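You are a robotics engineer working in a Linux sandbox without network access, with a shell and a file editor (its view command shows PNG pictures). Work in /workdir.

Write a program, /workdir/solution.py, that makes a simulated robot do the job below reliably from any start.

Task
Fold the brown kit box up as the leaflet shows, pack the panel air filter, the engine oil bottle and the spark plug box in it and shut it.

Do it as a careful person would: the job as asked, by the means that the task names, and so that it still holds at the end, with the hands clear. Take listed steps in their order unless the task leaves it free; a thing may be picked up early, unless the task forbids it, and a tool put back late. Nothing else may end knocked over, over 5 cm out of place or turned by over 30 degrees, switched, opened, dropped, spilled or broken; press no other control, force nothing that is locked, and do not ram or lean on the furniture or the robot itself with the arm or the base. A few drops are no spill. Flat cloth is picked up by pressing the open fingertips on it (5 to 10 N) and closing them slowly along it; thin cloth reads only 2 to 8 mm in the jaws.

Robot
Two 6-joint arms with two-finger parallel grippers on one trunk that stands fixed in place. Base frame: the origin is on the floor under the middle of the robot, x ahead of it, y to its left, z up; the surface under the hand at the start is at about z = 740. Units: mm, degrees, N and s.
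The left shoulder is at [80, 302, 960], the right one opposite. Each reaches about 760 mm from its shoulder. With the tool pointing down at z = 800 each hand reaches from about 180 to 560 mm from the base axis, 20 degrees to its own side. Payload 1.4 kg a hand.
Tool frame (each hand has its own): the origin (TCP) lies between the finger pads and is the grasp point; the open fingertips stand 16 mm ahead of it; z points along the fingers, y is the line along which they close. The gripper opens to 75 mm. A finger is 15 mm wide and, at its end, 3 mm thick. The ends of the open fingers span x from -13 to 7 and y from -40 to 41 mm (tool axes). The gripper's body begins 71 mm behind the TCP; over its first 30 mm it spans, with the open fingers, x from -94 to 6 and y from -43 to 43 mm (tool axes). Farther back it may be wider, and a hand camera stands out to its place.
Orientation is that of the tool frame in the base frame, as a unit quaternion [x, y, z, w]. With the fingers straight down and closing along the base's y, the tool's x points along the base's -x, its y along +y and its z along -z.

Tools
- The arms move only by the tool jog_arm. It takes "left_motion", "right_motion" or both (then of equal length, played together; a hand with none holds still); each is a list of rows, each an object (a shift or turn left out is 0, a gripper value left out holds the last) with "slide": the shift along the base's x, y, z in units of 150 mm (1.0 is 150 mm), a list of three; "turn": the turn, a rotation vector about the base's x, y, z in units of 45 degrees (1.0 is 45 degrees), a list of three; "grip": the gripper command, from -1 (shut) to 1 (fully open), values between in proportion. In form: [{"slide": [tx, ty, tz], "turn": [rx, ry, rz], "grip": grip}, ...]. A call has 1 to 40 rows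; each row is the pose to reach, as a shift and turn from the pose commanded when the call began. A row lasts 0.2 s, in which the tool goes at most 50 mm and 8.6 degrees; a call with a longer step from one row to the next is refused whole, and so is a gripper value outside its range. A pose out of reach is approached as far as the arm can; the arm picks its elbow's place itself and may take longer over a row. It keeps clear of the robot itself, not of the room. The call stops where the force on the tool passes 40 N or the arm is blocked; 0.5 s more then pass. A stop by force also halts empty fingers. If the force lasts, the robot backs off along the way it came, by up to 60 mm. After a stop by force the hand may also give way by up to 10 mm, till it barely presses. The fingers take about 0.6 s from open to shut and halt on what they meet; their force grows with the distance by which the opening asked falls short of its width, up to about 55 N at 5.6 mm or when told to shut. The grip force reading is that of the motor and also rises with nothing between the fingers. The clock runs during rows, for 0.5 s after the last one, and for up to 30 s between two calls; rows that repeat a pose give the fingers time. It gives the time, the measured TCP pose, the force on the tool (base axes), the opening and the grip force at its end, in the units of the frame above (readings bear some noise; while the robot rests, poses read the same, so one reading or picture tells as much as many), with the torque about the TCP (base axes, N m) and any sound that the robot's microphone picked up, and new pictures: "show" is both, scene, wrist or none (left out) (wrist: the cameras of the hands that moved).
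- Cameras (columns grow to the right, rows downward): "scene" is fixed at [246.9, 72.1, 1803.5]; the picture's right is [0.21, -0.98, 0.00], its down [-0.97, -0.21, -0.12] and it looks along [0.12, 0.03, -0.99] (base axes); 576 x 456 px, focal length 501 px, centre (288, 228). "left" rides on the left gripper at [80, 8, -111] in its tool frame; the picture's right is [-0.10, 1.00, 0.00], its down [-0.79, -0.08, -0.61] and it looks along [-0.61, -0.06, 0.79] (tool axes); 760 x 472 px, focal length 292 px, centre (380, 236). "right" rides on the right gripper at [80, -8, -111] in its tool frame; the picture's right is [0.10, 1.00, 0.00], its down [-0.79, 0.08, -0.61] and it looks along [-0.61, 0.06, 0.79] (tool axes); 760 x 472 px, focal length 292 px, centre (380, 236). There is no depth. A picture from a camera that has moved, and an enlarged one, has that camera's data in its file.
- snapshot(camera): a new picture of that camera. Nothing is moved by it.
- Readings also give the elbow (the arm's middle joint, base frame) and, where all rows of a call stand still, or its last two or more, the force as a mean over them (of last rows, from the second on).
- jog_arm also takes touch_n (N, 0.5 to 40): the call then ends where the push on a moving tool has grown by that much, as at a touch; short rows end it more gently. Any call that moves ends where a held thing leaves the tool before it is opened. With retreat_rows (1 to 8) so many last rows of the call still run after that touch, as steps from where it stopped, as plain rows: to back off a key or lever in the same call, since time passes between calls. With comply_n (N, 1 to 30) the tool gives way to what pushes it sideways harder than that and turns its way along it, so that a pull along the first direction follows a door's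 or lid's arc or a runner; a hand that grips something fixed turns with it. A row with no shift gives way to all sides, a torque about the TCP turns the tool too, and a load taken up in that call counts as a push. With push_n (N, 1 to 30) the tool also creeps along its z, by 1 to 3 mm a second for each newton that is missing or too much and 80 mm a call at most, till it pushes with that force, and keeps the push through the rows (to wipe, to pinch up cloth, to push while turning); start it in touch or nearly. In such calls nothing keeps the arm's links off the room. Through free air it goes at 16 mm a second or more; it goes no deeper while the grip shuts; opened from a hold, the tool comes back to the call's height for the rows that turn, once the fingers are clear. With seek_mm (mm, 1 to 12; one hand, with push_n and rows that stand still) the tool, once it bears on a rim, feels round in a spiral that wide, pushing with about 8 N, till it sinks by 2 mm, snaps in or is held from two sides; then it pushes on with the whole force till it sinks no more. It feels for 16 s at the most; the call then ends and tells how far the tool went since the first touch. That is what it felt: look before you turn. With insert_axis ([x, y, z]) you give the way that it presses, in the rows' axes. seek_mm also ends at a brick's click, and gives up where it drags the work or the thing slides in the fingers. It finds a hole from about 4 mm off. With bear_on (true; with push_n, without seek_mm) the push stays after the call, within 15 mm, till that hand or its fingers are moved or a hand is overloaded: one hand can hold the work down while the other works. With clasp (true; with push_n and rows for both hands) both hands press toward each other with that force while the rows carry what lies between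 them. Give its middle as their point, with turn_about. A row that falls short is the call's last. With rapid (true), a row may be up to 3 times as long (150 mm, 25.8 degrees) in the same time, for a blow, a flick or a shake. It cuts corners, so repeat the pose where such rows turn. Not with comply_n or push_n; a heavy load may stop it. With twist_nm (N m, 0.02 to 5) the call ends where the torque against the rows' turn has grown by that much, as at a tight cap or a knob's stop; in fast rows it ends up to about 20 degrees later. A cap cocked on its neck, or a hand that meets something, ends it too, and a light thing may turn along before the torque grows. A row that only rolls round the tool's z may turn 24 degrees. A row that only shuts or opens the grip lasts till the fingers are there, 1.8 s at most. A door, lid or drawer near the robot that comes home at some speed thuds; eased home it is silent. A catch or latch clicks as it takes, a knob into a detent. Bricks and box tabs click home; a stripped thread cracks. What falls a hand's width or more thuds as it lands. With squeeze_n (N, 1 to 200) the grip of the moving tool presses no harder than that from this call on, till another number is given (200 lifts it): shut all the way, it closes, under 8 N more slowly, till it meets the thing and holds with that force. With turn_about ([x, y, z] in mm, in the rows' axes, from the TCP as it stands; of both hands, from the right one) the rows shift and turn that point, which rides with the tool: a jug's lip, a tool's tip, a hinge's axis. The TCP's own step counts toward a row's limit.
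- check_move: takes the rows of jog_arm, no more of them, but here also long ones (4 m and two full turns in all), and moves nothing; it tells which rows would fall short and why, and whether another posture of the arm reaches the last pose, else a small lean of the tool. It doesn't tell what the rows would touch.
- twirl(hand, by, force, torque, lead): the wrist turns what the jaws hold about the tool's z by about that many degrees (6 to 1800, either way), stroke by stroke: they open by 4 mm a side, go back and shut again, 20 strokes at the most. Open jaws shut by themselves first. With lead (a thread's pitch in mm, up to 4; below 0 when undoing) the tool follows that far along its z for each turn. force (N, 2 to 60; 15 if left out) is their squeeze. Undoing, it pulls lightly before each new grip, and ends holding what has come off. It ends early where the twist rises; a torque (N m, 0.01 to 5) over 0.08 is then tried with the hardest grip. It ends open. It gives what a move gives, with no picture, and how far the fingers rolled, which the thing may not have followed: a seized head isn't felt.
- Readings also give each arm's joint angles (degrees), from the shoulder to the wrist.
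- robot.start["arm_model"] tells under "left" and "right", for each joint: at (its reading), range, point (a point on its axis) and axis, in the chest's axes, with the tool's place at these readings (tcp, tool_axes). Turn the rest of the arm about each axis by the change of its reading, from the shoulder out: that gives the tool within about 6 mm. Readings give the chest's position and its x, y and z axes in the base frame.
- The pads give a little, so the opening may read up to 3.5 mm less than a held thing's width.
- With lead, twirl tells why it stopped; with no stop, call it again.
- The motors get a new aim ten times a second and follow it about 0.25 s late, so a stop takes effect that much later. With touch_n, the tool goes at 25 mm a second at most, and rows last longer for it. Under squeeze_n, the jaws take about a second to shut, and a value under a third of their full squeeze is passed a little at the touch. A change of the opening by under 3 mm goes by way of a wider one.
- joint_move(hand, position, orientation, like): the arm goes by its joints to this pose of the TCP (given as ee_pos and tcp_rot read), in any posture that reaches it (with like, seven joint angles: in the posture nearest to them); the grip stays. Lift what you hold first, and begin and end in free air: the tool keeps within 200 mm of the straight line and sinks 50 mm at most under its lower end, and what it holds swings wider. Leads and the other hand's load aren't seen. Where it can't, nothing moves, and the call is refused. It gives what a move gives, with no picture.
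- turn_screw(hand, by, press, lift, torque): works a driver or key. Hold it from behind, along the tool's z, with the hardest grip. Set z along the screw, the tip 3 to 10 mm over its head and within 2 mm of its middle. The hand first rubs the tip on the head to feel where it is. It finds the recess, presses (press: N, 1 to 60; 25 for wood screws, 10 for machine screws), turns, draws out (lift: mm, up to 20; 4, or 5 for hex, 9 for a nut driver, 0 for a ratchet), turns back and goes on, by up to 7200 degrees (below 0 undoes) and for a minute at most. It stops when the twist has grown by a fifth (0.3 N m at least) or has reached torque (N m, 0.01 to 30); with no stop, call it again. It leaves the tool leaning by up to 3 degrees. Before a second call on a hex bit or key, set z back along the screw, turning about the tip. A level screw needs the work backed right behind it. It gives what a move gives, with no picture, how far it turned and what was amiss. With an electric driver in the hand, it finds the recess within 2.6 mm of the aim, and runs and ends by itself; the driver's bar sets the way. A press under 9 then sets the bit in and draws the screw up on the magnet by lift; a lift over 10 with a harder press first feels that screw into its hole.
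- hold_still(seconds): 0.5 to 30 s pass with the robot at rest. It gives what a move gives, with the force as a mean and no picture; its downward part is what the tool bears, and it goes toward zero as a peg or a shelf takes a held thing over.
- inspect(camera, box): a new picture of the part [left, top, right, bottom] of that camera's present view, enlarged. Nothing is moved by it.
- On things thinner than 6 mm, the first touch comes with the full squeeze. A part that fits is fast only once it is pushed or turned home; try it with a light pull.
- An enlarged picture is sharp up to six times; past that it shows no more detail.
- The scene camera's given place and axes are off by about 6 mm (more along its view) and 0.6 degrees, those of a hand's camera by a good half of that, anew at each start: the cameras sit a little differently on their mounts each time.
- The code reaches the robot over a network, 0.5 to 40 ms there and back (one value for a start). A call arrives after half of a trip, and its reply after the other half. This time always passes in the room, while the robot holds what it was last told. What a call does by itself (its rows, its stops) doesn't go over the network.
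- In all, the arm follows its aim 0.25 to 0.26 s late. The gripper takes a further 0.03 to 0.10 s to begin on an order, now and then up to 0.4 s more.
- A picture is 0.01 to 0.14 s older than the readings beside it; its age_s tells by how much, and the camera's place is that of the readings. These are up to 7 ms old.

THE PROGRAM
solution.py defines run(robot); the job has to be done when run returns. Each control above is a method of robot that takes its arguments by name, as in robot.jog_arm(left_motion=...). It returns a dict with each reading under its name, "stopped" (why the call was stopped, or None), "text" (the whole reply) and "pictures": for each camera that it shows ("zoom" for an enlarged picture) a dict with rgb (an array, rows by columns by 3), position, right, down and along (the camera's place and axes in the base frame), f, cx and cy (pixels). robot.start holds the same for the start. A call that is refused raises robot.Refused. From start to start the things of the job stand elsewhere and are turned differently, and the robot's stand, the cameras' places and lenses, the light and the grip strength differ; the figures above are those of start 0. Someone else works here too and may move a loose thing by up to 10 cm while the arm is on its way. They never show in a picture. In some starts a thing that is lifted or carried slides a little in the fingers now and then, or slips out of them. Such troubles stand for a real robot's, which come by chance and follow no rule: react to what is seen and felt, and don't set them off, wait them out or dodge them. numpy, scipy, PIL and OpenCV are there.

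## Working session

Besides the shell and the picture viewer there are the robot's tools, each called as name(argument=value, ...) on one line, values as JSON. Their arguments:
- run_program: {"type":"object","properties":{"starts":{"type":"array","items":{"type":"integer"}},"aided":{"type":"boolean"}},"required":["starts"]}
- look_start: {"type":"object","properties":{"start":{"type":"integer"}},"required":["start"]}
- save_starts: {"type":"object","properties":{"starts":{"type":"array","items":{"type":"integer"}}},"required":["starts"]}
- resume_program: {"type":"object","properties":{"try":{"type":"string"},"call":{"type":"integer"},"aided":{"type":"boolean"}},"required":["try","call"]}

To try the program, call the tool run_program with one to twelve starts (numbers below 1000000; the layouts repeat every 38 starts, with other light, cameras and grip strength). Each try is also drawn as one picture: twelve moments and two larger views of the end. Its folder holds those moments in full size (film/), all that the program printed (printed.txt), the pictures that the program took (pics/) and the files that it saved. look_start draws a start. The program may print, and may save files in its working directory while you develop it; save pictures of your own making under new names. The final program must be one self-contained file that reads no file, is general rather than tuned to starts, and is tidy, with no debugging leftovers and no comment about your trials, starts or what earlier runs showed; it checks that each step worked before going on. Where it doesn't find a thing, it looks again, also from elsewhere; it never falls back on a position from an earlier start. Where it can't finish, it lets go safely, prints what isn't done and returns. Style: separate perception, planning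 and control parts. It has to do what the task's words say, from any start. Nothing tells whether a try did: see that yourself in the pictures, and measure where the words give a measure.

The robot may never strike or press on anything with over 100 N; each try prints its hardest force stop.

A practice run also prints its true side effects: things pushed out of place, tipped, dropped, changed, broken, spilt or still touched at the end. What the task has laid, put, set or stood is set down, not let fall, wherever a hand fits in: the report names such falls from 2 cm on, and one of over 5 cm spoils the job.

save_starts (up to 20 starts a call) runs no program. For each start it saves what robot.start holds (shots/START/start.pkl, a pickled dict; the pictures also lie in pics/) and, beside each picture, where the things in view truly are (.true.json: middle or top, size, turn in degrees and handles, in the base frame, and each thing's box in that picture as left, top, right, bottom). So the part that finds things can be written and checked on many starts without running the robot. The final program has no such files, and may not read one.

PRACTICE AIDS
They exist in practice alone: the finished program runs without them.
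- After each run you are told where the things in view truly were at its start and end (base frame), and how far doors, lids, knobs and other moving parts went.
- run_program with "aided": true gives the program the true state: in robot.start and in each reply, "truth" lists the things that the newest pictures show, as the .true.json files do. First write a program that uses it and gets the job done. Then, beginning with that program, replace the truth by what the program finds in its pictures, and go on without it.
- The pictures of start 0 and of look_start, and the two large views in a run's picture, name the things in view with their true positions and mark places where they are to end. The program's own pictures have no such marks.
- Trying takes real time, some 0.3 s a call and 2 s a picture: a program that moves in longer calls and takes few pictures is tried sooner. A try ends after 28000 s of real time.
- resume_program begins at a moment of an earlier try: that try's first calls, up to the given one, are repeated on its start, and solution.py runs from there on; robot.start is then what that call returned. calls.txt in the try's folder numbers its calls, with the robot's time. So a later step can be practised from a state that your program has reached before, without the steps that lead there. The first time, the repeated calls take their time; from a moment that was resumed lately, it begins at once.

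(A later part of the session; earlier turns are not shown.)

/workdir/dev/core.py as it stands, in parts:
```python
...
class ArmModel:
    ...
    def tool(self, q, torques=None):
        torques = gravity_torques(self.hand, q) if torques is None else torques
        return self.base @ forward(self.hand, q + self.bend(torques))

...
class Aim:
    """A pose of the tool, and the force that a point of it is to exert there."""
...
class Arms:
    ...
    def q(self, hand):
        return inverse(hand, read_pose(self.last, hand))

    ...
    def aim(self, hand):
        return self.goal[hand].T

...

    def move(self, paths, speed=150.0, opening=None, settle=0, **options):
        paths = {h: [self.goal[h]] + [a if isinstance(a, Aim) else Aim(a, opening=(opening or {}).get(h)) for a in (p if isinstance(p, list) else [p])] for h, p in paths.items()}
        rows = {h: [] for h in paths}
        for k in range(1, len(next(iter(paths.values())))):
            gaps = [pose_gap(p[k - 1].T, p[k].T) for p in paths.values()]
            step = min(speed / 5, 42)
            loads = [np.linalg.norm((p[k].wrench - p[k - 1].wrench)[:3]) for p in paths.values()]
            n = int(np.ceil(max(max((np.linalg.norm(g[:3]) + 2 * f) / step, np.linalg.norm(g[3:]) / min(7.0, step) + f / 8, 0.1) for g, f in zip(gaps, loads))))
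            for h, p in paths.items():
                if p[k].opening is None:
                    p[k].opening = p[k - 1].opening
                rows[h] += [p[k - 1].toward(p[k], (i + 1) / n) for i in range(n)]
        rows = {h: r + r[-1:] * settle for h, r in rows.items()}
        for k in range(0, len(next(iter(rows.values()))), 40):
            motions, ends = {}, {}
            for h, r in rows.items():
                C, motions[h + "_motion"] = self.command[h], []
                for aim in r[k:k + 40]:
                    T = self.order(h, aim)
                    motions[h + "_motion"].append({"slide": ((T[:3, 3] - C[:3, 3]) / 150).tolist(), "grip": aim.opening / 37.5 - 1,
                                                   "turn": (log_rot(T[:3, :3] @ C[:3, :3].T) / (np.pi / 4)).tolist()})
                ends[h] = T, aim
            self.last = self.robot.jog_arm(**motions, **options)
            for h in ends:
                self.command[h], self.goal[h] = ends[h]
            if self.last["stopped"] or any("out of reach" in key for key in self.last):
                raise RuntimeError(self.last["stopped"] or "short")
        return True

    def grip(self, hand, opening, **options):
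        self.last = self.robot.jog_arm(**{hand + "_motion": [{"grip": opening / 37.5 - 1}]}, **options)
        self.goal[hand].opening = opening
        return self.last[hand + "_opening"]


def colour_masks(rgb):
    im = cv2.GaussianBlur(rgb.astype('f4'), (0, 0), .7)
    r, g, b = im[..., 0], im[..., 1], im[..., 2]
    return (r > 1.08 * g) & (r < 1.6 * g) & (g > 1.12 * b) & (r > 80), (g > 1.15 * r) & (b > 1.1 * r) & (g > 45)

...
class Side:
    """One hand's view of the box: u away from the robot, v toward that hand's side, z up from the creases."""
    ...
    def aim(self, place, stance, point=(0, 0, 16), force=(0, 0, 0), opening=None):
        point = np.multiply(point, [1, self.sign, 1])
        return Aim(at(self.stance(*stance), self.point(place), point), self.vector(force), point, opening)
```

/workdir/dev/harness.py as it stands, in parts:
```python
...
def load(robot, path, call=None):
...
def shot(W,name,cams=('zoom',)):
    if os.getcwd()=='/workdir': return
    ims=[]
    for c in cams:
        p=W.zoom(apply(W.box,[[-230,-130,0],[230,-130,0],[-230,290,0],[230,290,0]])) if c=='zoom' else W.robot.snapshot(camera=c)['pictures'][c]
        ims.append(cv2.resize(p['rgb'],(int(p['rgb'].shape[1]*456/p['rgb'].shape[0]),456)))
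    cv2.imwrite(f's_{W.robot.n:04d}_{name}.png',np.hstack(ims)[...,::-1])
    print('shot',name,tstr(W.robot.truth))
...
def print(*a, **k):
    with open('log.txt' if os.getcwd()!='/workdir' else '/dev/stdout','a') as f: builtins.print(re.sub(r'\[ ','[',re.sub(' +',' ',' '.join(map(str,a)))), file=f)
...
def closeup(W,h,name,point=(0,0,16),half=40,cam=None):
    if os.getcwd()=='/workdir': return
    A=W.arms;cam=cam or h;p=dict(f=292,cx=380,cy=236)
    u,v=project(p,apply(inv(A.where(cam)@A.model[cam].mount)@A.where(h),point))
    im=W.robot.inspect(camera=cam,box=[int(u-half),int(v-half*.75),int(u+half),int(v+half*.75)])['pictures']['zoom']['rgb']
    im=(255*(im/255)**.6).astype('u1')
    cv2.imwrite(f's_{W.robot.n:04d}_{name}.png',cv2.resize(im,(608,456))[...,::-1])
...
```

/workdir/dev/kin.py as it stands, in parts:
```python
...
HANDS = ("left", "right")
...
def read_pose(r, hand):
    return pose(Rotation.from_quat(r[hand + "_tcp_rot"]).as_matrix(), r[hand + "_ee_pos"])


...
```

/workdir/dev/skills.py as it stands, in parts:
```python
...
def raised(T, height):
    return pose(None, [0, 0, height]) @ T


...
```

```bash
cd /workdir && cat dev/harness.py dev/e16.py dev/box.py dev/kin.py
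```

```text
import pickle, os, time
np.set_printoptions(precision=1, suppress=True, linewidth=220)
SHORT={'front wall':'F','back wall':'B','lid':'lid','tuck flap':'tuck','left lid wing':'Lw','right lid wing':'Rw','left front ear':'LFe','right front ear':'RFe','left back ear':'LBe','right back ear':'RBe','left outer wall':'Lo','left wall top':'Lt','left inner wall':'Li','right outer wall':'Ro','right wall top':'Rt','right inner wall':'Ri'}
class Spy:
    def __init__(s, robot, n=0):
        s.r, s.n, s.start, s.Refused, s.truth = robot, n, robot.start, robot.Refused, robot.start.get('truth')
    def __getattr__(s, name):
        f = getattr(s.r, name)
        def g(**k):
            if s.__dict__.get('W') and name in('jog_arm','joint_move'): save(s.W,'auto')
            out = f(**k); s.n += 1
            if out.get('truth') is not None: s.truth = out['truth']
            for key in out:
                if name!='check_move' and not key.startswith(('left_','right_','chest','text','truth','pictures','clock','stopped','taken','stops so')) and 'times;' not in key and 'joints allow' not in key: print('  NOTE', s.n, key, out[key])
            return out
        return g
def true_box(truth):
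    T={t['name']:t for t in truth or []}
    b=T.get('brown kit box')
    if not b: return None
    return pose(rot(EZ,b['yaw']),[b['centre'][0],b['centre'][1],TABLE+CARD/2])
def anchor(W, B):
    Bt=true_box(W.robot.start.get('truth'))
    if Bt is None: return B
    W.scene=Bt@inv(B)@W.scene
    return Bt
def tstr(truth):
    T={t['name']:t for t in truth or []}
    b=T.get('brown kit box')
    return (f"box {[int(v) for v in b['centre']]} {b['yaw']:.0f} t{b['tilt']} " if b else '')+' '.join(f"{v}={T['brown kit box '+k]['now']:.0f}" for k,v in SHORT.items() if 'brown kit box '+k in T and abs(T['brown kit box '+k]['now'])>0.6)
def save(W, name):
    if os.getcwd()=='/workdir': return
    r=W.robot; W.robot=W.arms.robot=None; last=W.arms.last; W.arms.last={k:v for k,v in last.items() if k!='pictures'}
    def plain(o): return {'__c':type(o).__name__,'d':{k:plain(v) for k,v in o.__dict__.items()}} if type(o).__name__ in globals() and hasattr(o,'__dict__') else {k:plain(v) for k,v in o.items()} if isinstance(o,dict) else [plain(v) for v in o] if isinstance(o,list) else o
    pickle.dump((r.n,plain(W)),open(f'ck_{name}.pkl','ab')); W.robot=W.arms.robot=r; W.arms.last=last
    if name!='auto': print('CHECKPOINT',name,'call',r.n,'clock',last.get('clock'))
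def load(robot, path, call=None):
    if call: path=f'/workdir/runs/{path}/ck_auto.pkl'
    f=open(path,'rb');n,d=pickle.load(f)
    while call and n<call: n,d=pickle.load(f)
    n=call or n
    def back(o):
        if isinstance(o,dict) and '__c' in o:
            x=object.__new__(globals()[o['__c']]); x.__dict__.update({k:back(v) for k,v in o['d'].items()}); return x
        return {k:back(v) for k,v in o.items()} if isinstance(o,dict) else [back(v) for v in o] if isinstance(o,list) else o
    W=back(d); W.robot=W.arms.robot=Spy(robot,n) if robot else None
    A=W.arms
    if robot: W.robot.W=W;Spy.W0=W
    if type(robot).__name__=='Fake': robot.attach(W)
    if not hasattr(A,'goal'): A.goal={h:Aim(A.model[h].tool(inverse(h,A.command[h])),opening=min(75,A.last[h+'_opening'])) for h in HANDS}
    if not hasattr(A,'lead'): A.lead={h:(A.q(h),np.zeros(6)) for h in HANDS}
    return W
def shot(W,name,cams=('zoom',)):
    if os.getcwd()=='/workdir': return
    ims=[]
    for c in cams:
        p=W.zoom(apply(W.box,[[-230,-130,0],[230,-130,0],[-230,290,0],[230,290,0]])) if c=='zoom' else W.robot.snapshot(camera=c)['pictures'][c]
        ims.append(cv2.resize(p['rgb'],(int(p['rgb'].shape[1]*456/p['rgb'].shape[0]),456)))
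    cv2.imwrite(f's_{W.robot.n:04d}_{name}.png',np.hstack(ims)[...,::-1])
    print('shot',name,tstr(W.robot.truth))
def rep(W,h,tag='',point=(0,0,16)):
    A=W.arms;Bi=inv(W.box)
    print(W.robot.n,tag,h[0],'aim',apply(Bi@A.aim(h),point),'at',apply(Bi@A.where(h),point),'F',Bi[:3,:3]@A.force(h),'op',A.last[h+'_opening'],tstr(W.robot.truth))
import builtins, traceback, re
def print(*a, **k):
    with open('log.txt' if os.getcwd()!='/workdir' else '/dev/stdout','a') as f: builtins.print(re.sub(r'\[ ','[',re.sub(' +',' ',' '.join(map(str,a)))), file=f)
def run(robot):
    t=time.time()
    try: main(robot)
    except Exception as e: print(*[f'{f.name}:{f.lineno}' for f in traceback.extract_tb(e.__traceback__)],repr(e)[:300])
    if getattr(Spy,'W0',None): save(Spy.W0,'auto');print('last call',Spy.W0.robot.n)
    print('real',round(time.time()-t))
    robot.inspect(camera='scene',box=[0,0,20,20])
def ang(W,k):
    for t in W.robot.truth or []:
        if SHORT.get(t['name'][14:])==k: return t['now']
def sd(a): return np.sin(np.radians(a))
def cd(a): return np.cos(np.radians(a))
def reload(robot,path,n):
    W=load(robot,path);W.robot.n=n;W.arms.last=robot.start
    up=[{'slide':[0,0,.2]},{'slide':[0,0,.5]}];W.robot.jog_arm(left_motion=up,right_motion=up)
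    for h in HANDS: W.park(h)
    W.robot.snapshot(camera='scene');W.box=true_box(W.robot.truth);return W
def err(W,h,tag=''):
    A=W.arms;S=Side(W.box,h);f=lambda v:(S.turn.T@v)*[1,S.sign,1]
    print(W.robot.n,tag,h[0],'at',f(apply(A.where(h),(0,0,16))-S.centre),'err',f(apply(A.where(h),(0,0,16))-apply(A.aim(h),(0,0,16))),'F',f(-A.force(h)).round(0),tstr(W.robot.truth))
def sync(W):
    W.box=true_box(W.robot.truth);print(W.robot.n,'sync',tstr(W.robot.truth))
def closeup(W,h,name,point=(0,0,16),half=40,cam=None):
    if os.getcwd()=='/workdir': return
    A=W.arms;cam=cam or h;p=dict(f=292,cx=380,cy=236)
    u,v=project(p,apply(inv(A.where(cam)@A.model[cam].mount)@A.where(h),point))
    im=W.robot.inspect(camera=cam,box=[int(u-half),int(v-half*.75),int(u+half),int(v+half*.75)])['pictures']['zoom']['rgb']
    im=(255*(im/255)**.6).astype('u1')
    cv2.imwrite(f's_{W.robot.n:04d}_{name}.png',cv2.resize(im,(608,456))[...,::-1])
def _note(W,tag):
    A=W.arms;out=[]
    for h in HANDS:
        S=Side(W.box,h);f=lambda v:(S.turn.T@v)*[1,S.sign,1];tip=apply(A.where(h),(0,0,16))
        if abs(tip[1])<450: out.append(f"{h[0]} e{f(tip-apply(A.aim(h),(0,0,16))).round().astype(int)} F{f(-A.force(h)).round().astype(int)} o{A.last[h+'_opening']:.1f}")
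    print(W.robot.n,tag,*out,tstr(W.robot.truth))
World.note=_note
def main(robot):
    W=load(robot,'052_start26',call=161);A=W.arms;robot=W.robot
    robot.snapshot(camera='scene');sync(W);W.park('left')
    fold_side(W,'left')
    for h in HANDS: W.park(h)
    shot(W,'a',('zoom',))


def mirrored(half):
    return np.array(half + [(-x, y) for x, y in half[::-1]], float)


def build_panels():
    """name -> (parent, point on the crease, crease axis, outline in the flat blank)."""
    panels = {
        "floor": (None, (0, 0), EX, mirrored([(93.2, -59), (93.2, 59)])),
        "F": ("floor", (0, -59), -EX, mirrored([(4, -107), (9.7, -112), (11.2, -117.4), (90, -117.4), (90, -59)])),
        "B": ("floor", (0, 59), EX, mirrored([(90, 59), (90, 117)])),
        "lid": ("B", (0, 117), EX, mirrored([(82, 117), (82, 231.5)])),
        "tuck": ("lid", (0, 231.5), EX, mirrored([(77.8, 231.5), (77.8, 262), (75.8, 270), (70.3, 278), (63.7, 282.2), (56, 283.8)])),
    }
    ear = [(90, 62.7), (141.4, 62.7), (145.3, 66.4), (145.3, 99.4), (120, 113.4), (90, 115.3)]
    wing = [(82, 120.3), (91, 121.8), (98.5, 125.4), (107, 132.4), (115.6, 142.3), (123.2, 154), (131.3, 168.5), (131.3, 208.4), (82, 226)]
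    for side, s in (("L", -1), ("R", 1)):
        for name, parent, x, outline in (
                ("Fe", "F", 90, [(x, -y) for x, y in ear[::-1]]), ("Be", "B", 90, ear), ("w", "lid", 82, wing),
                ("o", "floor", 93.2, [(93.2, -60.7), (151.2, -60.7), (151.2, 60.7), (93.2, 60.7)]),
                ("t", side + "o", 151.2, [(151.2, -56.6), (158, -56.6), (158, 56.6), (151.2, 56.6)]),
                ("i", side + "t", 158, [(158, -56.6), (214.9, -53.4), (214.9, 53.4), (158, 56.6)])):
            panels[side + name] = (parent, (s * x, 0), -s * EY, (np.array(outline, float) * [s, 1])[::s])
    return panels


PANELS = build_panels()


def panel_poses(box, angles):
    poses = {None: box}
    for name, (parent, point, axis, _) in PANELS.items():
        poses[name] = poses[parent] @ hinge([*point, 0], axis, angles.get(name, 0))
    return poses


def lifted(points, z=0.0):
    return np.c_[points, np.full(len(points), z)]
import numpy as np
import cv2
from scipy.spatial.transform import Rotation

HANDS = ("left", "right")
SIDE = {"left": 1.0, "right": -1.0}
EX, EY, EZ = np.eye(3)


def unit(v):
    v = np.asarray(v, float)
    return v / np.linalg.norm(v)


def rotvec(v):
    return cv2.Rodrigues(np.asarray(v, float))[0]


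def rot(axis, degrees):
    return rotvec(np.asarray(axis, float) * np.radians(degrees))


def log_rot(R):
    return Rotation.from_matrix(R).as_rotvec()


def pose(R=None, p=(0, 0, 0)):
    T = np.eye(4)
    if R is not None:
        T[:3, :3] = R
    T[:3, 3] = p
    return T


def inv(T):
    return pose(T[:3, :3].T, -T[:3, :3].T @ T[:3, 3])


def apply(T, points):
    return np.asarray(points, float) @ T[:3, :3].T + T[:3, 3]


def hinge(point, axis, degrees):
    R = rot(axis, degrees)
    return pose(R, point - R @ np.asarray(point, float))


Q_LOW = np.array([-148, -88, 2, -88, 2, -118.0])
Q_HIGH = np.array([173, 118, 175, 88, 178, 118.0])
Q_REF = np.array([0, 0, 90, 0, 90, 0.0])


def arm_axes(hand):
    s = SIDE[hand]
    points = np.array([[60, 0, 0], [80, 0, 0], [80, 0, 264], [325, 0, 324], [399, 0, 324], [434.3, 0, 324]])
    axes = np.array([-s * EZ, EY, EY, EY, s * EZ, -s * EX])
    return points + [0, 300 * s, 960], axes


def link_poses(hand, q):
    T, out = np.eye(4), []
    for point, axis, angle in zip(*arm_axes(hand), q - Q_REF):
        T = T @ hinge(point, axis, angle)
        out.append(T)
    return out


def forward(hand, q):
    return link_poses(hand, q)[-1] @ pose(np.c_[-EZ, EY, EX], [565.3, 300 * SIDE[hand], 1240])


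def inverse(hand, T):
    s = SIDE[hand]
    w = apply(T, [-44, 0, -166.3]) - [60, 300 * s, 960]
    heading = np.degrees(np.arctan2(w[1], w[0]))
    R = rot(EZ, -heading) @ T[:3, :3]
    swing = np.degrees(np.arcsin(np.clip(R[1, 2], -1, 1)))
    pitch = np.arctan2(-R[2, 2], R[0, 2])
    rest = rot(EZ, -swing) @ rot(EY, -np.degrees(pitch)) @ R
    roll = np.degrees(np.arctan2(rest[2, 1], rest[1, 1]))
    r, h = np.hypot(w[0], w[1]) - 20 - 74 * np.cos(pitch), w[2] + 74 * np.sin(pitch)
    upper, fore, d = 264.0, np.hypot(245, 60), np.hypot(r, h)
    if not abs(upper - fore) < d < upper + fore:
        return None
    lean = np.degrees(np.arctan2(r, h) - np.arccos((upper**2 + d * d - fore**2) / (2 * upper * d)))
    elbow = np.degrees(np.arccos((d * d - upper**2 - fore**2) / (2 * upper * fore)) + np.arctan2(60, 245))
    return np.array([-s * heading, lean, elbow, np.degrees(pitch) - lean - elbow + 90, 90 + s * swing, -s * roll])


def joint_margin(hand, T):
    q = inverse(hand, T)
    if q is None:
        return -99.0
    return min(np.min(q - Q_LOW), np.min(Q_HIGH - q), q[2] - 25)


def tool_rot(z, x):
    z = unit(z)
    x = unit(np.asarray(x, float) - z * np.dot(x, z))
    return np.c_[x, np.cross(z, x), z]


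def read_pose(r, hand):
    return pose(Rotation.from_quat(r[hand + "_tcp_rot"]).as_matrix(), r[hand + "_ee_pos"])


def read_joints(r, hand):
    return np.delete(r[hand + "_joint angles"], 2)


def jacobian(hand, q, point):
    """Rows: the motion (mm/rad) of a base-frame point on the tool, then the tool's turn, per joint."""
    links, (points, axes) = link_poses(hand, q), arm_axes(hand)
    axes = np.array([L[:3, :3] @ a for L, a in zip(links, axes)])
    points = np.array([apply(L, p) for L, p in zip(links, points)])
    return np.c_[np.cross(axes, point - points), axes].T
```

```bash
cd /workdir && cat dev/flat.py dev/geom.py dev/fake.py dev/e17.py tmp/g1.py; ls runs | tail -5; ./lg runs/056_start26; tail -30 runs/056_start26/calls.txt | cut -c1-220
```

```text
from scipy.ndimage import map_coordinates
from scipy.optimize import least_squares
CARD = 2.8
HALF = [(0,-106.5),(5.5,-108),(9.7,-112.3),(11.2,-117.4),(90.5,-117.4),(91.5,-115.3),(120,-113.4),(145.3,-99.4),(145.3,-66.4),(141.4,-62.7),(100,-62.7),(100,-60.7),(152.6,-60.7),(152.6,-56.6),(214.9,-53.4),(214.9,-43),(218,-40.5),(218,-22),(214.9,-19)]
HALF += [(x,-y) for x,y in HALF[:3:-1]]+[(83,117.6),(83,120.3),(91,121.8),(98.5,125.4),(107,132.4),(115.6,142.3),(123.2,154),(131.3,168.5),(131.3,208.4),(82.9,225.7),(82.9,232.3),(77.8,232.5),(77.8,262),(75.8,270),(70.3,278),(63.7,282.2),(56,283.8)]
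OUTLINE = np.array(HALF+[(-x,y) for x,y in HALF[:0:-1]],float)
def edge_samples(poly, step=5.0):
    P,N=[],[]
    for a,b in zip(poly,np.roll(poly,-1,0)):
        L=np.linalg.norm(b-a)
        if L<7: continue
        n=max(1,int((L-4)/step))
        for t in (2+(np.arange(n)+.5)/n*(L-4))/L:
            P.append(a+t*(b-a));N.append([(b-a)[1]/L,-(b-a)[0]/L])
    return np.array(P),np.array(N)
def cam_pose(p):
    u,_,vt=np.linalg.svd(np.c_[p['right'],p['down'],p['along']])
    return pose(u@vt,p['position'])
def project(p,Pc):
    return Pc[...,:2]/np.maximum(Pc[...,2:],1)*p['f']+[p['cx']-.5,p['cy']-.5]
def flat_matches(p,M,reach):
    """M: box->camera."""
    if 'card' not in p:
        im=cv2.GaussianBlur(p['rgb'].astype('f4'),(0,0),.7)
        p['red']=im[...,0];p['card']=((im[...,0]>1.08*im[...,1])&(im[...,0]<1.6*im[...,1])&(im[...,1]>1.08*im[...,2])&(im[...,0]>80)).astype('f4')
        p['teal']=((im[...,1]>1.15*im[...,0])&(im[...,2]>1.1*im[...,0])&(im[...,1]>45)).astype('f4')
    P,N=edge_samples(OUTLINE);P=np.c_[P,np.full(len(P),CARD/2)];N=np.c_[N,np.zeros(len(N))]
    Pc=apply(M,P);uv=project(p,Pc);t=project(p,apply(M,P+np.cross(EZ,N)))-uv;t/=np.linalg.norm(t,axis=1)[:,None]+1e-9
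    n=np.c_[-t[:,1],t[:,0]];n*=np.sign(((project(p,apply(M,P+N))-uv)*n).sum(1))[:,None]
    s=np.arange(-reach-5,reach+5.1,.5);G=uv[:,None]+s[None,:,None]*n[:,None]
    get=lambda k: map_coordinates(p[k],[G[...,1],G[...,0]],order=1)
    red,card,teal=get('red'),get('card'),get('teal')
    g=-np.gradient(red,axis=1);ok=(np.roll(card,6,1)>.7)&(np.roll(teal,-9,1)>.7);ok[:,:10]=ok[:,-10:]=False
    sc=g*ok/(1+(s/reach)**2);k=sc.argmax(1).clip(1,len(s)-2);i=np.arange(len(P))
    good=(sc[i,k]>2)&(Pc[:,2]>30)
    d=s[k]+.5*np.clip((g[i,k-1]-g[i,k+1])/(2*(g[i,k-1]-2*g[i,k]+g[i,k+1])-1e-6),-1,1)
    eye=inv(M)[:3,3]-P;facing=((eye*N).sum(1)/eye[:,2]).clip(0,3)
    w=1/(1+facing*CARD*p['f']/Pc[:,2].clip(30))
    return P[good],(uv+d[:,None]*n)[good],(n*w[:,None])[good]
def twist(x): return pose(rotvec(x[3:6]),x[:3])
def fit_flat(p,M,reaches=(40,25,12,6,3)):
    for reach in reaches:
        P,uv,n=flat_matches(p,M,reach)
        if len(P)<20: return None
        f=lambda x:((project(p,apply(twist(x)@M,P))-uv)*n).sum(1)
        o=least_squares(lambda x:np.r_[f(x),x[:3]*reach*.01],np.zeros(6),loss='cauchy',f_scale=reach/8,x_scale=[1,1,1,.004,.004,.004])
        M=twist(o.x)@M
    return M,(P,uv,n),np.median(abs(o.fun[:-3]))
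from scipy.spatial import ConvexHull
def _cyl(a,b,r,n=10):
    a,b=np.array(a,float),np.array(b,float);z=unit(b-a);x=unit(np.cross(z,[.3,.5,.8]));y=np.cross(z,x)
    c=[r*(np.cos(t)*x+np.sin(t)*y) for t in np.arange(n)*2*np.pi/n];return np.r_[a+c,b+c]
def _bx(x,y,z): return np.array([(a,b,c) for a in x for b in y for c in z],float)
SECT=[(16,-6,2),(0,-25,7),(-20,-46,14),(-37,-69,21),(-52,-94,27)]
def hand_parts(h,op):
    P={}
    for s in (1,-1):
        for k,((z0,x0,t0),(z1,x1,t1)) in enumerate(zip(SECT,SECT[1:])):
            P[f"f{'+' if s>0 else '-'}{k}"]=np.r_[_bx((6,x0),(s*op/2,s*(op/2+t0)),(z0,)),_bx((6,x1),(s*op/2,s*(op/2+t1)),(z1,))]
    P['body']=_bx((6,-94),(43,-43),(-55,-101));P['motor']=_cyl((-44,0,-101),(-44,0,-195),30)
    P['cam']=_bx((66,96),(8*SIDE[h]-14,8*SIDE[h]+14),(-104,-134));P['stalk']=_cyl((-20,0,-122),(70,8*SIDE[h],-122),5,4)
    return P
def _cloud(V,step=4):
    H=ConvexHull(V);out=[]
    for a,b,c in V[H.simplices]:
        n=int(max(np.linalg.norm(b-a),np.linalg.norm(c-a),np.linalg.norm(c-b))/step)+1
        out+=[a+(b-a)*i/n+(c-a)*j/n for i in range(n+1) for j in range(n+1-i)]
    out=np.r_[V,out];_,i=np.unique(np.round(out/step*1.3),axis=0,return_index=True);return np.r_[V,out[i]]
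_CL={}
def hand_cloud(h,op):
    if h not in _CL: _CL[h]={k:_cloud(v,2 if k in('f+0','f-0') else 4) for k,v in hand_parts(h,0).items()}
    return {k:v+[0,(op/2 if k[1]=='+' else -op/2) if k[0]=='f' else 0,0] for k,v in _CL[h].items()}
def arm_parts(h,T):
    q=inverse(h,T)
    if q is None: return {}
    L=[l@pose(None,[0,300*SIDE[h],960]) for l in link_poses(h,q)]
    return {'j5':apply(L[3],_cyl((399,0,350),(399,0,410),30)),'j4':apply(L[3],_cyl((325,-36,324),(325,36,324),30)),'l4':apply(L[3],_cyl((335,0,340),(390,0,390),22,6)),
            'fore':apply(L[2],_cyl((130,0,324),(325,0,324),27)),'upper':apply(L[1],_cyl((80,0,0),(80,0,264),30))}
def plate_dist(P,poly):
    a=poly;b=np.roll(poly,-1,0);d=P[:,None,:2]-a;e=b-a
    t=((d*e).sum(2)/(e*e).sum(1)).clip(0,1);r=np.linalg.norm(d-t[...,None]*e,axis=2).min(1)
    cr=((a[:,1]>P[:,None,1])!=(b[:,1]>P[:,None,1]))&(d[...,0]<e[:,0]*d[...,1]/(e[:,1]+1e-9))
    r[cr.sum(1)%2==1]=0;z=abs(P[:,2])-1.5
    return np.where(r==0,z,np.hypot(r,z.clip(0)))
def clearances(hands,box,angles,near=4,extra=()):
    """hands: {h:(T,op)} -> text"""
    out=[];PP=panel_poses(box,angles);ALL={}
    for h,(T,op) in hands.items():
        C={k:apply(T,v) for k,v in hand_cloud(h,op).items()}
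        C.update({k:_cloud(v,14) for k,v in arm_parts(h,T).items() if k!='upper'})
        names=np.concatenate([[k]*len(v) for k,v in C.items()]);P=np.concatenate(list(C.values()));ALL[h]=(names,P)
        m=joint_margin(h,T)
        if m<9: out.append(f'{h[0]}:JOINT {m:.0f} {inverse(h,T)}')
        D={'table':P[:,2]-740+1e3*(P[:,0]<(extra or [0])[0]),'PLATE':np.hypot((P[:,0]-150).clip(0),(abs(P[:,2]-830)-20).clip(0))-18}
        for n,(_,_,_,poly) in PANELS.items():
            Q=apply(inv(PP[n]),P);k=(abs(Q[:,2])<near+2)&((Q[:,:2]>poly.min(0)-near)&(Q[:,:2]<poly.max(0)+near)).all(1)
            D[n]=np.full(len(P),99.)
            if k.any(): D[n][k]=plate_dist(Q[k],poly)
        for n,d in D.items():
            bad={}
            for i in np.nonzero(d<near)[0]: bad[names[i]]=min(bad.get(names[i],99),d[i])
            if bad and not (n in('table','floor') and set(bad)<={'f+0','f-0'} and min(bad.values())>-1): out.append(f"{h[0]}:{n}("+' '.join(f'{k}={v:.0f}' for k,v in bad.items())+')')
    if len(ALL)==2:
        from scipy.spatial import cKDTree
        (n1,P1),(n2,P2)=ALL.values();d,j=cKDTree(P2).query(P1,distance_upper_bound=40);i=d.argmin()
        if d[i]<25: out.append(f'ARMS {n1[i]}-{n2[j[i]]}={d[i]:.0f}')
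    return ' '.join(out)
def draw(hands,box,angles,az=-20,el=25,size=(420,330),scale=.75,centre=(0,0,70),label='',things=()):
    R=box[:3,:3]@rot(EZ,az)@rot(EX,-el)@np.c_[EX,-EZ,EY];c=apply(box,centre)
    W_,H_=size;im=np.full((H_,W_,3),255,'u1');zb=np.full((H_,W_),1e9)
    def face(V,col,edge=False):
        Q=(V-c)@R;uv=Q[:,:2]*scale+[W_/2,H_/2];n=np.cross(Q-Q.mean(0),np.roll(Q,-1,0)-Q.mean(0)).sum(0);n/=np.linalg.norm(n)+1e-9
        if abs(n[2])<.01: return
        m=np.zeros((H_,W_),'u1');cv2.fillPoly(m,[np.round(uv*8).astype('i4')],1,shift=3)
        if edge: cv2.polylines(m,[np.round(uv*8).astype('i4')],True,2,shift=3)
        y,x=np.nonzero(m);z=((Q[0]@n-n[0]*(x-W_/2)/scale-n[1]*(y-H_/2)/scale)/n[2]).clip(Q[:,2].min(),Q[:,2].max());k=z<zb[y,x];y,x=y[k],x[k];zb[y,x]=z[k]
        im[y,x]=np.array(col)*(.5+.5*abs(n@unit([.4,.6,.7])))*np.where(m[y,x]==2,.4,1)[:,None]
    PP=panel_poses(box,angles)
    for n,(_,_,_,poly) in PANELS.items():
        a,b=apply(PP[n],lifted(poly,1.4)),apply(PP[n],lifted(poly,-1.4));face(a,(150,210,250),1);face(b,(80,140,200),1)
        for i in range(len(a)): face(np.array([a[i-1],a[i],b[i],b[i-1]]),(40,60,90))
    def solid(V,col):
        for t in ConvexHull(V).simplices: face(V[t],col)
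    for h,(T,op) in hands.items():
        for k,V in hand_parts(h,op).items(): solid(apply(T,V),(230,150,120) if h=='left' else (120,200,120))
        for k,V in arm_parts(h,T).items(): solid(V,(200,200,200))
    for V in things: solid(V,(60,60,220))
    return cv2.putText(im,label,(4,14),0,.45,(0,0,200))
def sheet(ims,n=3,path='/workdir/tmp/a.png'):
    ims=ims+[ims[0]*0]*(-len(ims)%n);cv2.imwrite(path,np.vstack([np.hstack(ims[k:k+n]) for k in range(0,len(ims),n)]))
import sys;sys.path.insert(0,'/workdir')
import solution as S,numpy as np
from solution import *
import builtins
class Fake:
    class Refused(Exception): pass
    start={}
    def attach(s,W): s.W=W;s.C=dict(W.arms.command);s.op={h:W.arms.goal[h].opening for h in HANDS};s.t=0;s.seen=set();s.start=s.reply()
    def reply(s):
        r={'stopped':None,'clock':s.t,'truth':[dict(name='brown kit box',centre=s.W.box[:3,3],yaw=yaw_of(s.W.box),tilt=0)]+getattr(S,'FAKE_ITEMS',[])}
        for h in HANDS: r.update({h+'_ee_pos':s.C[h][:3,3],h+'_tcp_rot':Rotation.from_matrix(s.C[h][:3,:3]).as_quat(),h+'_wrist_force':[0,0,0],h+'_ft_torque':[0,0,0],h+'_opening':s.op[h]+.5,h+'_grip_force':0})
        return r
    def check(s,h,T):
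        c=apply(T,HAND_CORNERS);pl=np.hypot((c[:,0]-150).clip(0),(abs(c[:,2]-830)-45).clip(0)).min();m=joint_margin(h,T);n=s.W.robot.n
        if (m<6 or pl<22) and (n,h) not in s.seen: s.seen.add((n,h));builtins.print('!',n+1,h,'margin',round(m),'plate',round(pl),inverse(h,T))
    def jog_arm(s,**k):
        for h in HANDS:
            C=P=s.C[h]
            for row in k.get(h+'_motion',[]):
                T=pose(rotvec(np.array(row.get('turn',[0,0,0]))*np.pi/4)@C[:3,:3],C[:3,3]+150*np.array(row.get('slide',[0,0,0])));g=pose_gap(P,T);P=T
                assert np.linalg.norm(g[:3])<50 and np.linalg.norm(g[3:])<8.6,('step',g);s.check(h,T)
                if 'grip' in row: s.op[h]=(row['grip']+1)*37.5
            s.C[h]=P
        s.t+=.5+.2*len(k.get('left_motion') or k['right_motion']);return s.reply()
    def joint_move(s,hand,position,orientation,like): s.C[hand]=pose(Rotation.from_quat(orientation).as_matrix(),position);s.check(hand,s.C[hand]);s.t+=2;return s.reply()
    def hold_still(s,seconds): s.t+=seconds;return s.reply()
    def snapshot(s,camera): return s.reply()
if '-v' not in sys.argv: S.print=lambda *a:0
f=Fake();S.main(f);builtins.print('dry ok',round(f.t),'s')
def main(robot):
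    W=load(robot,'033_start26',call=42);A=W.arms;robot=W.robot
    for x,y,pitch,roll in ((300,(380,-300),0,0),(540,(60,-60),25,90),(370,(130,-130),0,0)):
        P=lambda h,z:at(rot(EY,-pitch)@rot(EZ,-roll*SIDE[h])@DOWN,[x,y[h=='right'],740+z])
        for h in HANDS: A.swing(h,P(h,50))
        A.move({h:P(h,8) for h in HANDS},opening={h:0 for h in HANDS},settle=2)
        L={h:[] for h in HANDS};z0=3*(x>300)
        for z in np.arange(2,-6,-1)+z0:
            A.move({h:P(h,z) for h in HANDS})
            for h in HANDS: L[h].append((apply(A.model[h].tool(A.q(h)),(0,0,16))[2]-740-z0,A.force(h)[2]))
        for h in HANDS: print(x,h[0],np.array(L[h])[:,0],np.array(L[h])[:,1].round())
        A.move({h:P(h,50) for h in HANDS})
import sys;sys.path.insert(0,'/workdir')
from solution import *
ims=[]
for x in (395,450):
    B=pose(rot(EZ,-90),[x,0,741.4]);l,r=Side(B,'left'),Side(B,'right')
    def chk(tag,al,ar,ang,pic=0):
        H={s.hand:(a.T,a.opening or 0) for s,a in((l,al),(r,ar)) if a}
        print(x,tag,clearances(H,B,ang).replace('r:table(f-0=3) r:floor(f+0=2 f-0=-0)',''))
        if pic and x<400: ims.append(draw(H,B,ang,az=-25,el=30,label=tag))
    class W: box=B;arms=None
    g=EarGrip(W,'right')
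    for w,z,o in ((76,55,40),(68,0,40),(68,0,3),(92,0,3)): chk(f'{w}',wall_aim(l,180),g.aim(w,z,opening=o),{'F':84,'B':max(w,72),'RBe':97,'RFe':102,'Lo':90,'Lt':60,'Li':30,'LFe':100,'LBe':100})
    print(apply(inv(panel_poses(B,{'B':92,'RBe':97})['RBe'])@g.aim().T,[[0,0,16],[0,0,-20],[-20,0,0]]))
052_start26
053_start26
054_start26
055_start26
056_start26
runs/056_start26
162 sync box [414, 3, 742] -90 t0 F=75 B=68 lid=-1 tuck=-1 LFe=102 RFe=102 LBe=100
169 held r e[-1 0 -1] F[1 0 -4] o2.1 box [414, 4, 742] -89 t0 F=75 B=88 lid=-1 LFe=102 RFe=101 LBe=100 RBe=97
173 front l e[1 0 0] F[2 -1 -1] o2.5 r e[-1 0 -1] F[0 0 -5] o2.1 box [414, 4, 742] -89 t0 F=89 B=88 LFe=102 RFe=101 LBe=100 RBe=97
176 front left l e[0 0 -1] F[0 1 2] o40.5 r e[-1 0 -1] F[1 0 -4] o2.1 box [414, 4, 741] -89 t0 F=84 B=87 lid=-1 LFe=102 RFe=101 RBe=97
178 tilted l e[-1 -1 0] F[1 0 -1] o0.0 r e[-2 2 -1] F[0 1 0] o2.1 box [415, 3, 757] -91 t7 F=84 B=83 RFe=101 RBe=96 Ro=2 Rt=1 Ri=1
180 down l e[0 -1 -1] F[1 0 0] o0.0 r e[-2 1 -1] F[3 -2 -8] o2.1 box [416, 3, 742] -91 t0 F=84 B=87 RFe=101 RBe=96 Lo=8 Lt=5 Li=4 Ro=1 Rt=1 Ri=1
181 75 l e[-1 -1 1] F[-2 -1 2] o0.0 r e[-2 0 -2] F[2 -3 -6] o2.1 box [416, 3, 742] -90 t0 B=87 LFe=102 RFe=102 RBe=97 Lo=69 Lt=8 Li=7 Ro=1 Rt=1
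182 135 l e[-2 -4 1] F[3 -2 -3] o20.6 r e[0 -2 -1] F[0 1 -7] o2.1 box [414, 2, 741] -89 t0 B=88 LFe=102 RFe=102 LBe=100 RBe=98 Lo=91 Lt=30 Li=14 Ro=1 Rt=1
183 180 l e[-1 1 -1] F[1 -1 -2] o58.8 r e[0 0 -1] F[1 -1 -8] o2.1 box [414, 2, 741] -89 t0 B=88 LFe=102 RFe=102 LBe=100 RBe=98 Lo=89 Lt=76 Li=12 Ro=1 Rt=1
184 210 l e[2 -5 4] F[4 -1 -7] o48.9 r e[0 1 -1] F[2 0 -7] o2.1 box [414, 2, 741] -89 t0 F=86 B=88 LFe=109 RFe=102 LBe=105 RBe=98 Lo=91 Lt=65 Li=49 Ro=1 Rt=1
185 240 l e[4 -2 3] F[0 0 -4] o31.1 r e[0 0 -1] F[1 0 -9] o2.1 box [414, 1, 741] -89 t0 F=84 B=88 LFe=92 RFe=101 LBe=94 RBe=98 Lo=90 Lt=88 Li=60 Ro=1 Rt=1
186 260 l e[6 -6 9] F[6 0 -19] o19.3 r e[0 0 -1] F[-2 1 -5] o2.1 box [414, 1, 741] -89 t0 F=84 B=88 LFe=92 RFe=101 LBe=93 RBe=98 Lo=90 Lt=85 Li=78 Ro=1 Rt=1
run:986 main:1023 fold_side:828 move:368 RuntimeError('stopped in row 1 (left hand): the held thing left the tool; the commanded pose is now the measured one')
last call 187
real 82
159 271.3 s jog_arm
160 273.1 s jog_arm
161 274.5 s joint_move
162 274.5 s snapshot
163 275.9 s joint_move
164 277.6 s joint_move
165 280.1 s jog_arm
166 281.1 s jog_arm
167 283.1 s jog_arm
168 283.8 s jog_arm
169 284.7 s jog_arm
170 286.3 s joint_move
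171 288.5 s jog_arm
172 289.2 s jog_arm
173 289.2 s snapshot
174 289.9 s jog_arm
175 290.8 s jog_arm
176 291.9 s jog_arm
177 293.2 s joint_move
178 294.6 s jog_arm
179 295.6 s jog_arm
180 296.7 s jog_arm
181 299.1 s jog_arm
182 300.6 s jog_arm
183 301.8 s jog_arm
184 302.8 s jog_arm
185 303.7 s jog_arm
186 304.6 s jog_arm
187 305.8 s jog_arm
188 305.8 s inspect
```

View /workdir/start0/pics/000_scene.png

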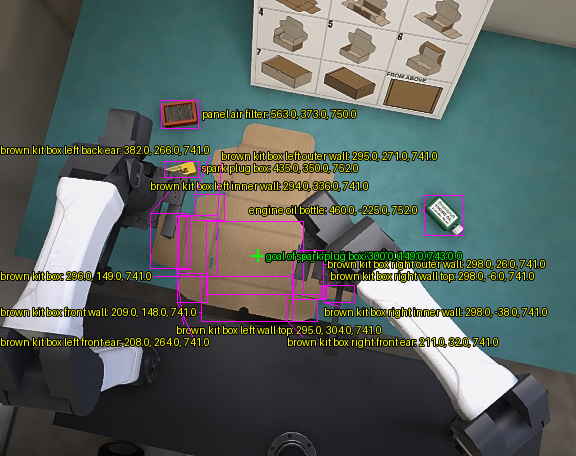

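```bash
cd /workdir && python3 - <<'E'
import re
s=open('dev/core.py').read()
old=s[s.index('            if self.last["stopped"] or any("out of reach"'):s.index('    def grip(self, hand, opening')]
new='''            if self.last["stopped"] or any("out of reach" in key for key in self.last):
                for h in ends:
                    self.rebase(h)
                if not may_stop:
                    raise RuntimeError(self.last["stopped"] or "short")
                return False
        return True

    def rebase(self, hand):
        self.command[hand] = read_pose(self.last, hand)
        self.goal[hand] = Aim(self.model[hand].tool(self.q(hand)), opening=self.goal[hand].opening)
        self.lead[hand] = self.q(hand), np.zeros(6)

'''
s=s.replace(old,new).replace("opening=None, settle=0, **options):","opening=None, settle=0, may_stop=False, **options):")
open('dev/core.py','w').write(s)
E
cat > dev/e18.py <<'E'
def main(robot):
    W=load(robot,'056_start26',call=187);A=W.arms;robot=W.robot
    print(robot.start.get('text','')[:1500])
    for h in HANDS: A.rebase(h)
    shot(W,'a',('left','right'))
    A.grip('left',44)
    W.note('open')
    shot(W,'b',('left','right'))
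    A.move({'left':raised(A.aim('left'),70)})
    W.note('up')
    shot(W,'c',('left','right'))
E
./mk dev/e18.py
```

```text
dry ok 2 s
```

resume_program(try="056_start26", call=187, aided=true)

```text
start 26: the program ran to its end; ended at 308 s after 9 calls; force stops 0; side effects: kit box right back ear is still touched; picture: runs/057_start26/film.png
truly, at the start (base frame, mm): brown kit box middle [351.0, -29.0, 741.0], turned -103.0 degrees; panel air filter middle [518.0, 199.0, 750.0], turned 10.0 degrees; brown kit box inside top [355.0, -29.0, 743.0], turned -103.0 degrees; engine oil bottle middle [455.0, -308.0, 752.0], turned 67.0 degrees; spark plug box middle [294.0, 295.0, 752.0], turned -84.0 degrees; brown kit box right outer wall middle [324.0, -148.0, 741.0], turned to -0.0 degrees (shut 90.0, open 0.0); brown kit box right wall top middle [317.0, -180.0, 741.0], turned to 0.0 degrees (shut 90.0, open 0.0); brown kit box right front ear middle [241.0, -123.0, 741.0], turned to -0.0 degrees (shut 90.0, open 0.0); brown kit box right inner wall middle [310.0, -211.0, 741.0], turned to 0.0 degrees (shut 90.0, open 0.0); brown kit box right back ear middle [410.0, -161.0, 741.0], turned to 0.0 degrees (shut 90.0, open 0.0); brown kit box front wall middle [265.0, -10.0, 741.0], turned to 0.0 degrees (shut 90.0, open 0.0); brown kit box back wall middle [437.0, -48.0, 741.0], turned to -0.0 degrees (shut 90.0, open 0.0); brown kit box left front ear middle [292.0, 104.0, 741.0], turned to -0.0 degrees (shut 90.0, open 0.0); brown kit box right lid wing middle [500.0, -168.0, 741.0], turned to 0.0 degrees (shut 90.0, open 0.0); brown kit box lid middle [521.0, -67.0, 741.0], turned to -0.0 degrees (shut 90.0, open 0.0); brown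 kit box left outer wall middle [378.0, 91.0, 741.0], turned to -0.0 degrees (shut 90.0, open 0.0)
truly, at the end (base frame, mm): brown kit box middle [416.0, 2.0, 741.0], turned -89.0 degrees; panel air filter middle [519.0, 238.0, 750.0], turned -2.0 degrees; brown kit box inside top [420.0, 2.0, 743.0], turned -89.0 degrees; engine oil bottle middle [447.0, -327.0, 752.0], turned 72.0 degrees; spark plug box middle [294.0, 295.0, 752.0], turned -84.0 degrees; brown kit box right back ear middle [451.0, -84.0, 770.0], turned to 97.9 degrees (shut 90.0, open 0.0); brown kit box left inner wall middle [415.0, 107.0, 806.0], turned to 56.5 degrees (shut 90.0, open 0.0); brown kit box right front ear middle [380.0, -83.0, 772.0], turned to 101.3 degrees (shut 90.0, open 0.0); brown kit box right outer wall middle [417.0, -121.0, 742.0], turned to 0.7 degrees (shut 90.0, open 0.0); brown kit box left wall top middle [415.0, 132.0, 790.0], turned to 44.9 degrees (shut 90.0, open 0.0); brown kit box left lid wing middle [479.0, 106.0, 858.0], turned to 0.0 degrees (shut 90.0, open 0.0); brown kit box right wall top middle [418.0, -153.0, 742.0], turned to 0.9 degrees (shut 90.0, open 0.0); brown kit box left front ear middle [379.0, 93.0, 772.0], turned to 87.2 degrees (shut 90.0, open 0.0); brown kit box left back ear middle [449.0, 92.0, 770.0], turned to 89.4 degrees (shut 90.0, open 0.0); brown kit box left outer wall middle [415.0, 114.0, 764.0], turned to 50.1 degrees (shut 90.0, open 0.0); brown kit box back wall middle [476.0, 2.0, 771.0], turned to 87.9 degrees (shut 90.0, open 0.0)
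truly, parts that move: brown kit box right outer wall turns from 90 (shut) to 0 (open) degrees: -0 at the start, -0 to 2.5 on the way, 0.7 at the end; brown kit box right wall top turns from 90 (shut) to 0 (open) degrees: 0 at the start, 0 to 1 on the way, 0.9 at the end; brown kit box right front ear turns from 90 (shut) to 0 (open) degrees: -0 at the start, -0 to 101.7 on the way, 101.3 at the end; brown kit box right inner wall turns from 90 (shut) to 0 (open) degrees: 0 at the start, 0 to 0.7 on the way, 0.7 at the end; brown kit box right back ear turns from 90 (shut) to 0 (open) degrees: 0 at the start, 0 to 100.7 on the way, 97.9 at the end; brown kit box front wall turns from 90 (shut) to 0 (open) degrees: 0 at the start, 0 to 89.2 on the way, 84.1 at the end; brown kit box back wall turns from 90 (shut) to 0 (open) degrees: -0 at the start, -0 to 92 on the way, 87.9 at the end; brown kit box left front ear turns from 90 (shut) to 0 (open) degrees: -0 at the start, -0 to 109.3 on the way, 87.2 at the end
```

```bash
cd /workdir && ./lg
```

```text
runs/057_start26
clock: 305.8
left_ee_pos: [411.0, 89.8, 778.0]
left_tcp_rot: [-0.05, 0.952, -0.029, 0.301]
left_wrist_force: [-0.7, 0.1, -0.4]
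left_ft_torque: [-0.02, -0.02, 0.02]
left_opening: 9.9
left_grip_force: 5.9
left_joint angles: [34.6, 29.0, 0.0, 123.0, -2.8, 107.8, 35.7]
left_elbow: [181.9, 216.0, 1191.0]
right_ee_pos: [429.4, -80.3, 771.5]
right_tcp_rot: [0.07, 0.934, -0.02, 0.35]
right_wrist_force: [-0.6, -0.5, 0.6]
right_ft_torque: [0.09, 0.01, -0.01]
right_opening: 2.1
right_grip_force: 51.8
right_joint angles: [37.9, 34.1, 0.0, 118.6, -4.2, 117.9, 38.4]
right_elbow: [192.1, -196.8, 1178.9]
left joints allow a turn about the tool's z of: [30.0, -80.0]
right joints allow a turn about the tool's z of: [80.0, -50.0]
chest position: [0.1, 0.1, 960.1]
chest axes: [[1.0, 0.0, 0.0], [0.0, 1.0, 0.0], [0.0, 0.0, 1.0]]
stopped in row 1 (left hand): the held thing left the tool; the commanded pose is now the measured one
shot a box [416, 0, 742] -89 t0 B=88 LFe=90 RFe=101 LBe=90 RBe=99 Lo=90 Lt=69 Li=110 Ro=1 Rt=1
190 open l e[0 0 0] F[1 -1 -1] o43.9 r e[0 0 0] F[0 -1 -1] o2.1 box [416, 0, 742] -89 t0 B=88 LFe=89 RFe=101 LBe=89 RBe=98 Lo=88 Lt=66 Li=89 Ro=1 Rt=1
shot b box [416, 0, 742] -89 t0 B=88 LFe=89 RFe=101 LBe=89 RBe=98 Lo=88 Lt=66 Li=89 Ro=1 Rt=1
193 up l e[0 1 -1] F[0 0 2] o43.9 r e[0 -1 0] F[-1 0 -2] o2.1 box [416, 2, 741] -89 t0 B=88 LFe=87 RFe=101 LBe=89 RBe=98 Lo=50 Lt=45 Li=56 Ro=1 Rt=1
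shot c box [416, 2, 741] -89 t0 B=88 LFe=87 RFe=101 LBe=89 RBe=98 Lo=50 Lt=45 Li=56 Ro=1 Rt=1
last call 195
real 11
```

View /workdir/tmp/a.png

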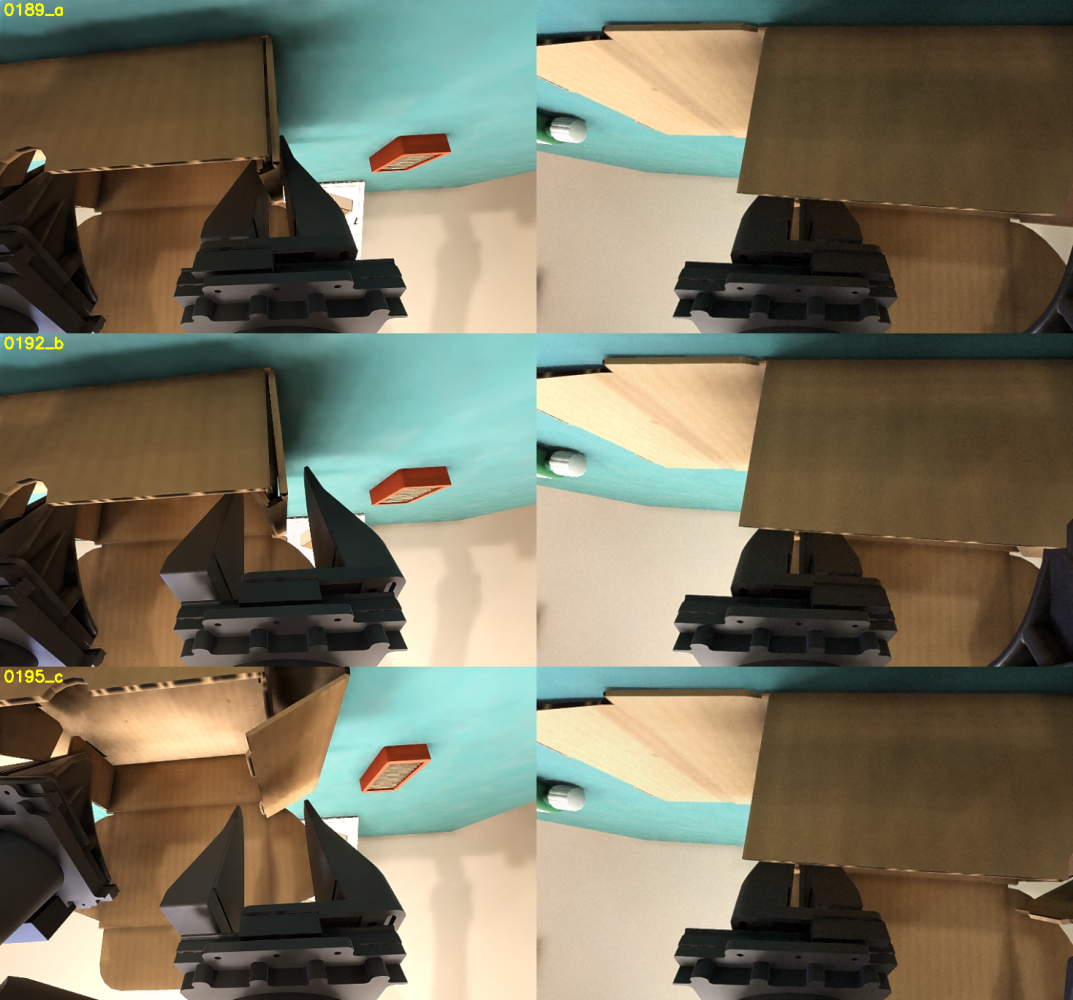

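```bash
cd /workdir && cat > dev/e18.py <<'E'
def main(robot):
    W=load(robot,'056_start26',call=187);A=W.arms;robot=W.robot
    for h in HANDS: A.rebase(h)
    h='left';side=Side(W.box,h)
    W.note('start')
    A.grip(h,0,squeeze_n=12)
    W.note('shut')
    T=A.aim(h)
    for d in (3,6,9):
        A.move({h:raised(T,-d)},may_stop=True,show='wrist')
        W.note(d)
    closeup(W,h,'a',half=70)
    A.move({h:raised(T,-4)},may_stop=True)
    A.grip('left',44,squeeze_n=200)
    W.note('open')
    A.move({'left':raised(A.aim('left'),70)})
    W.note('up')
    shot(W,'c',('left',))
E
./mk dev/e18.py
```

```text
dry ok 5 s
```

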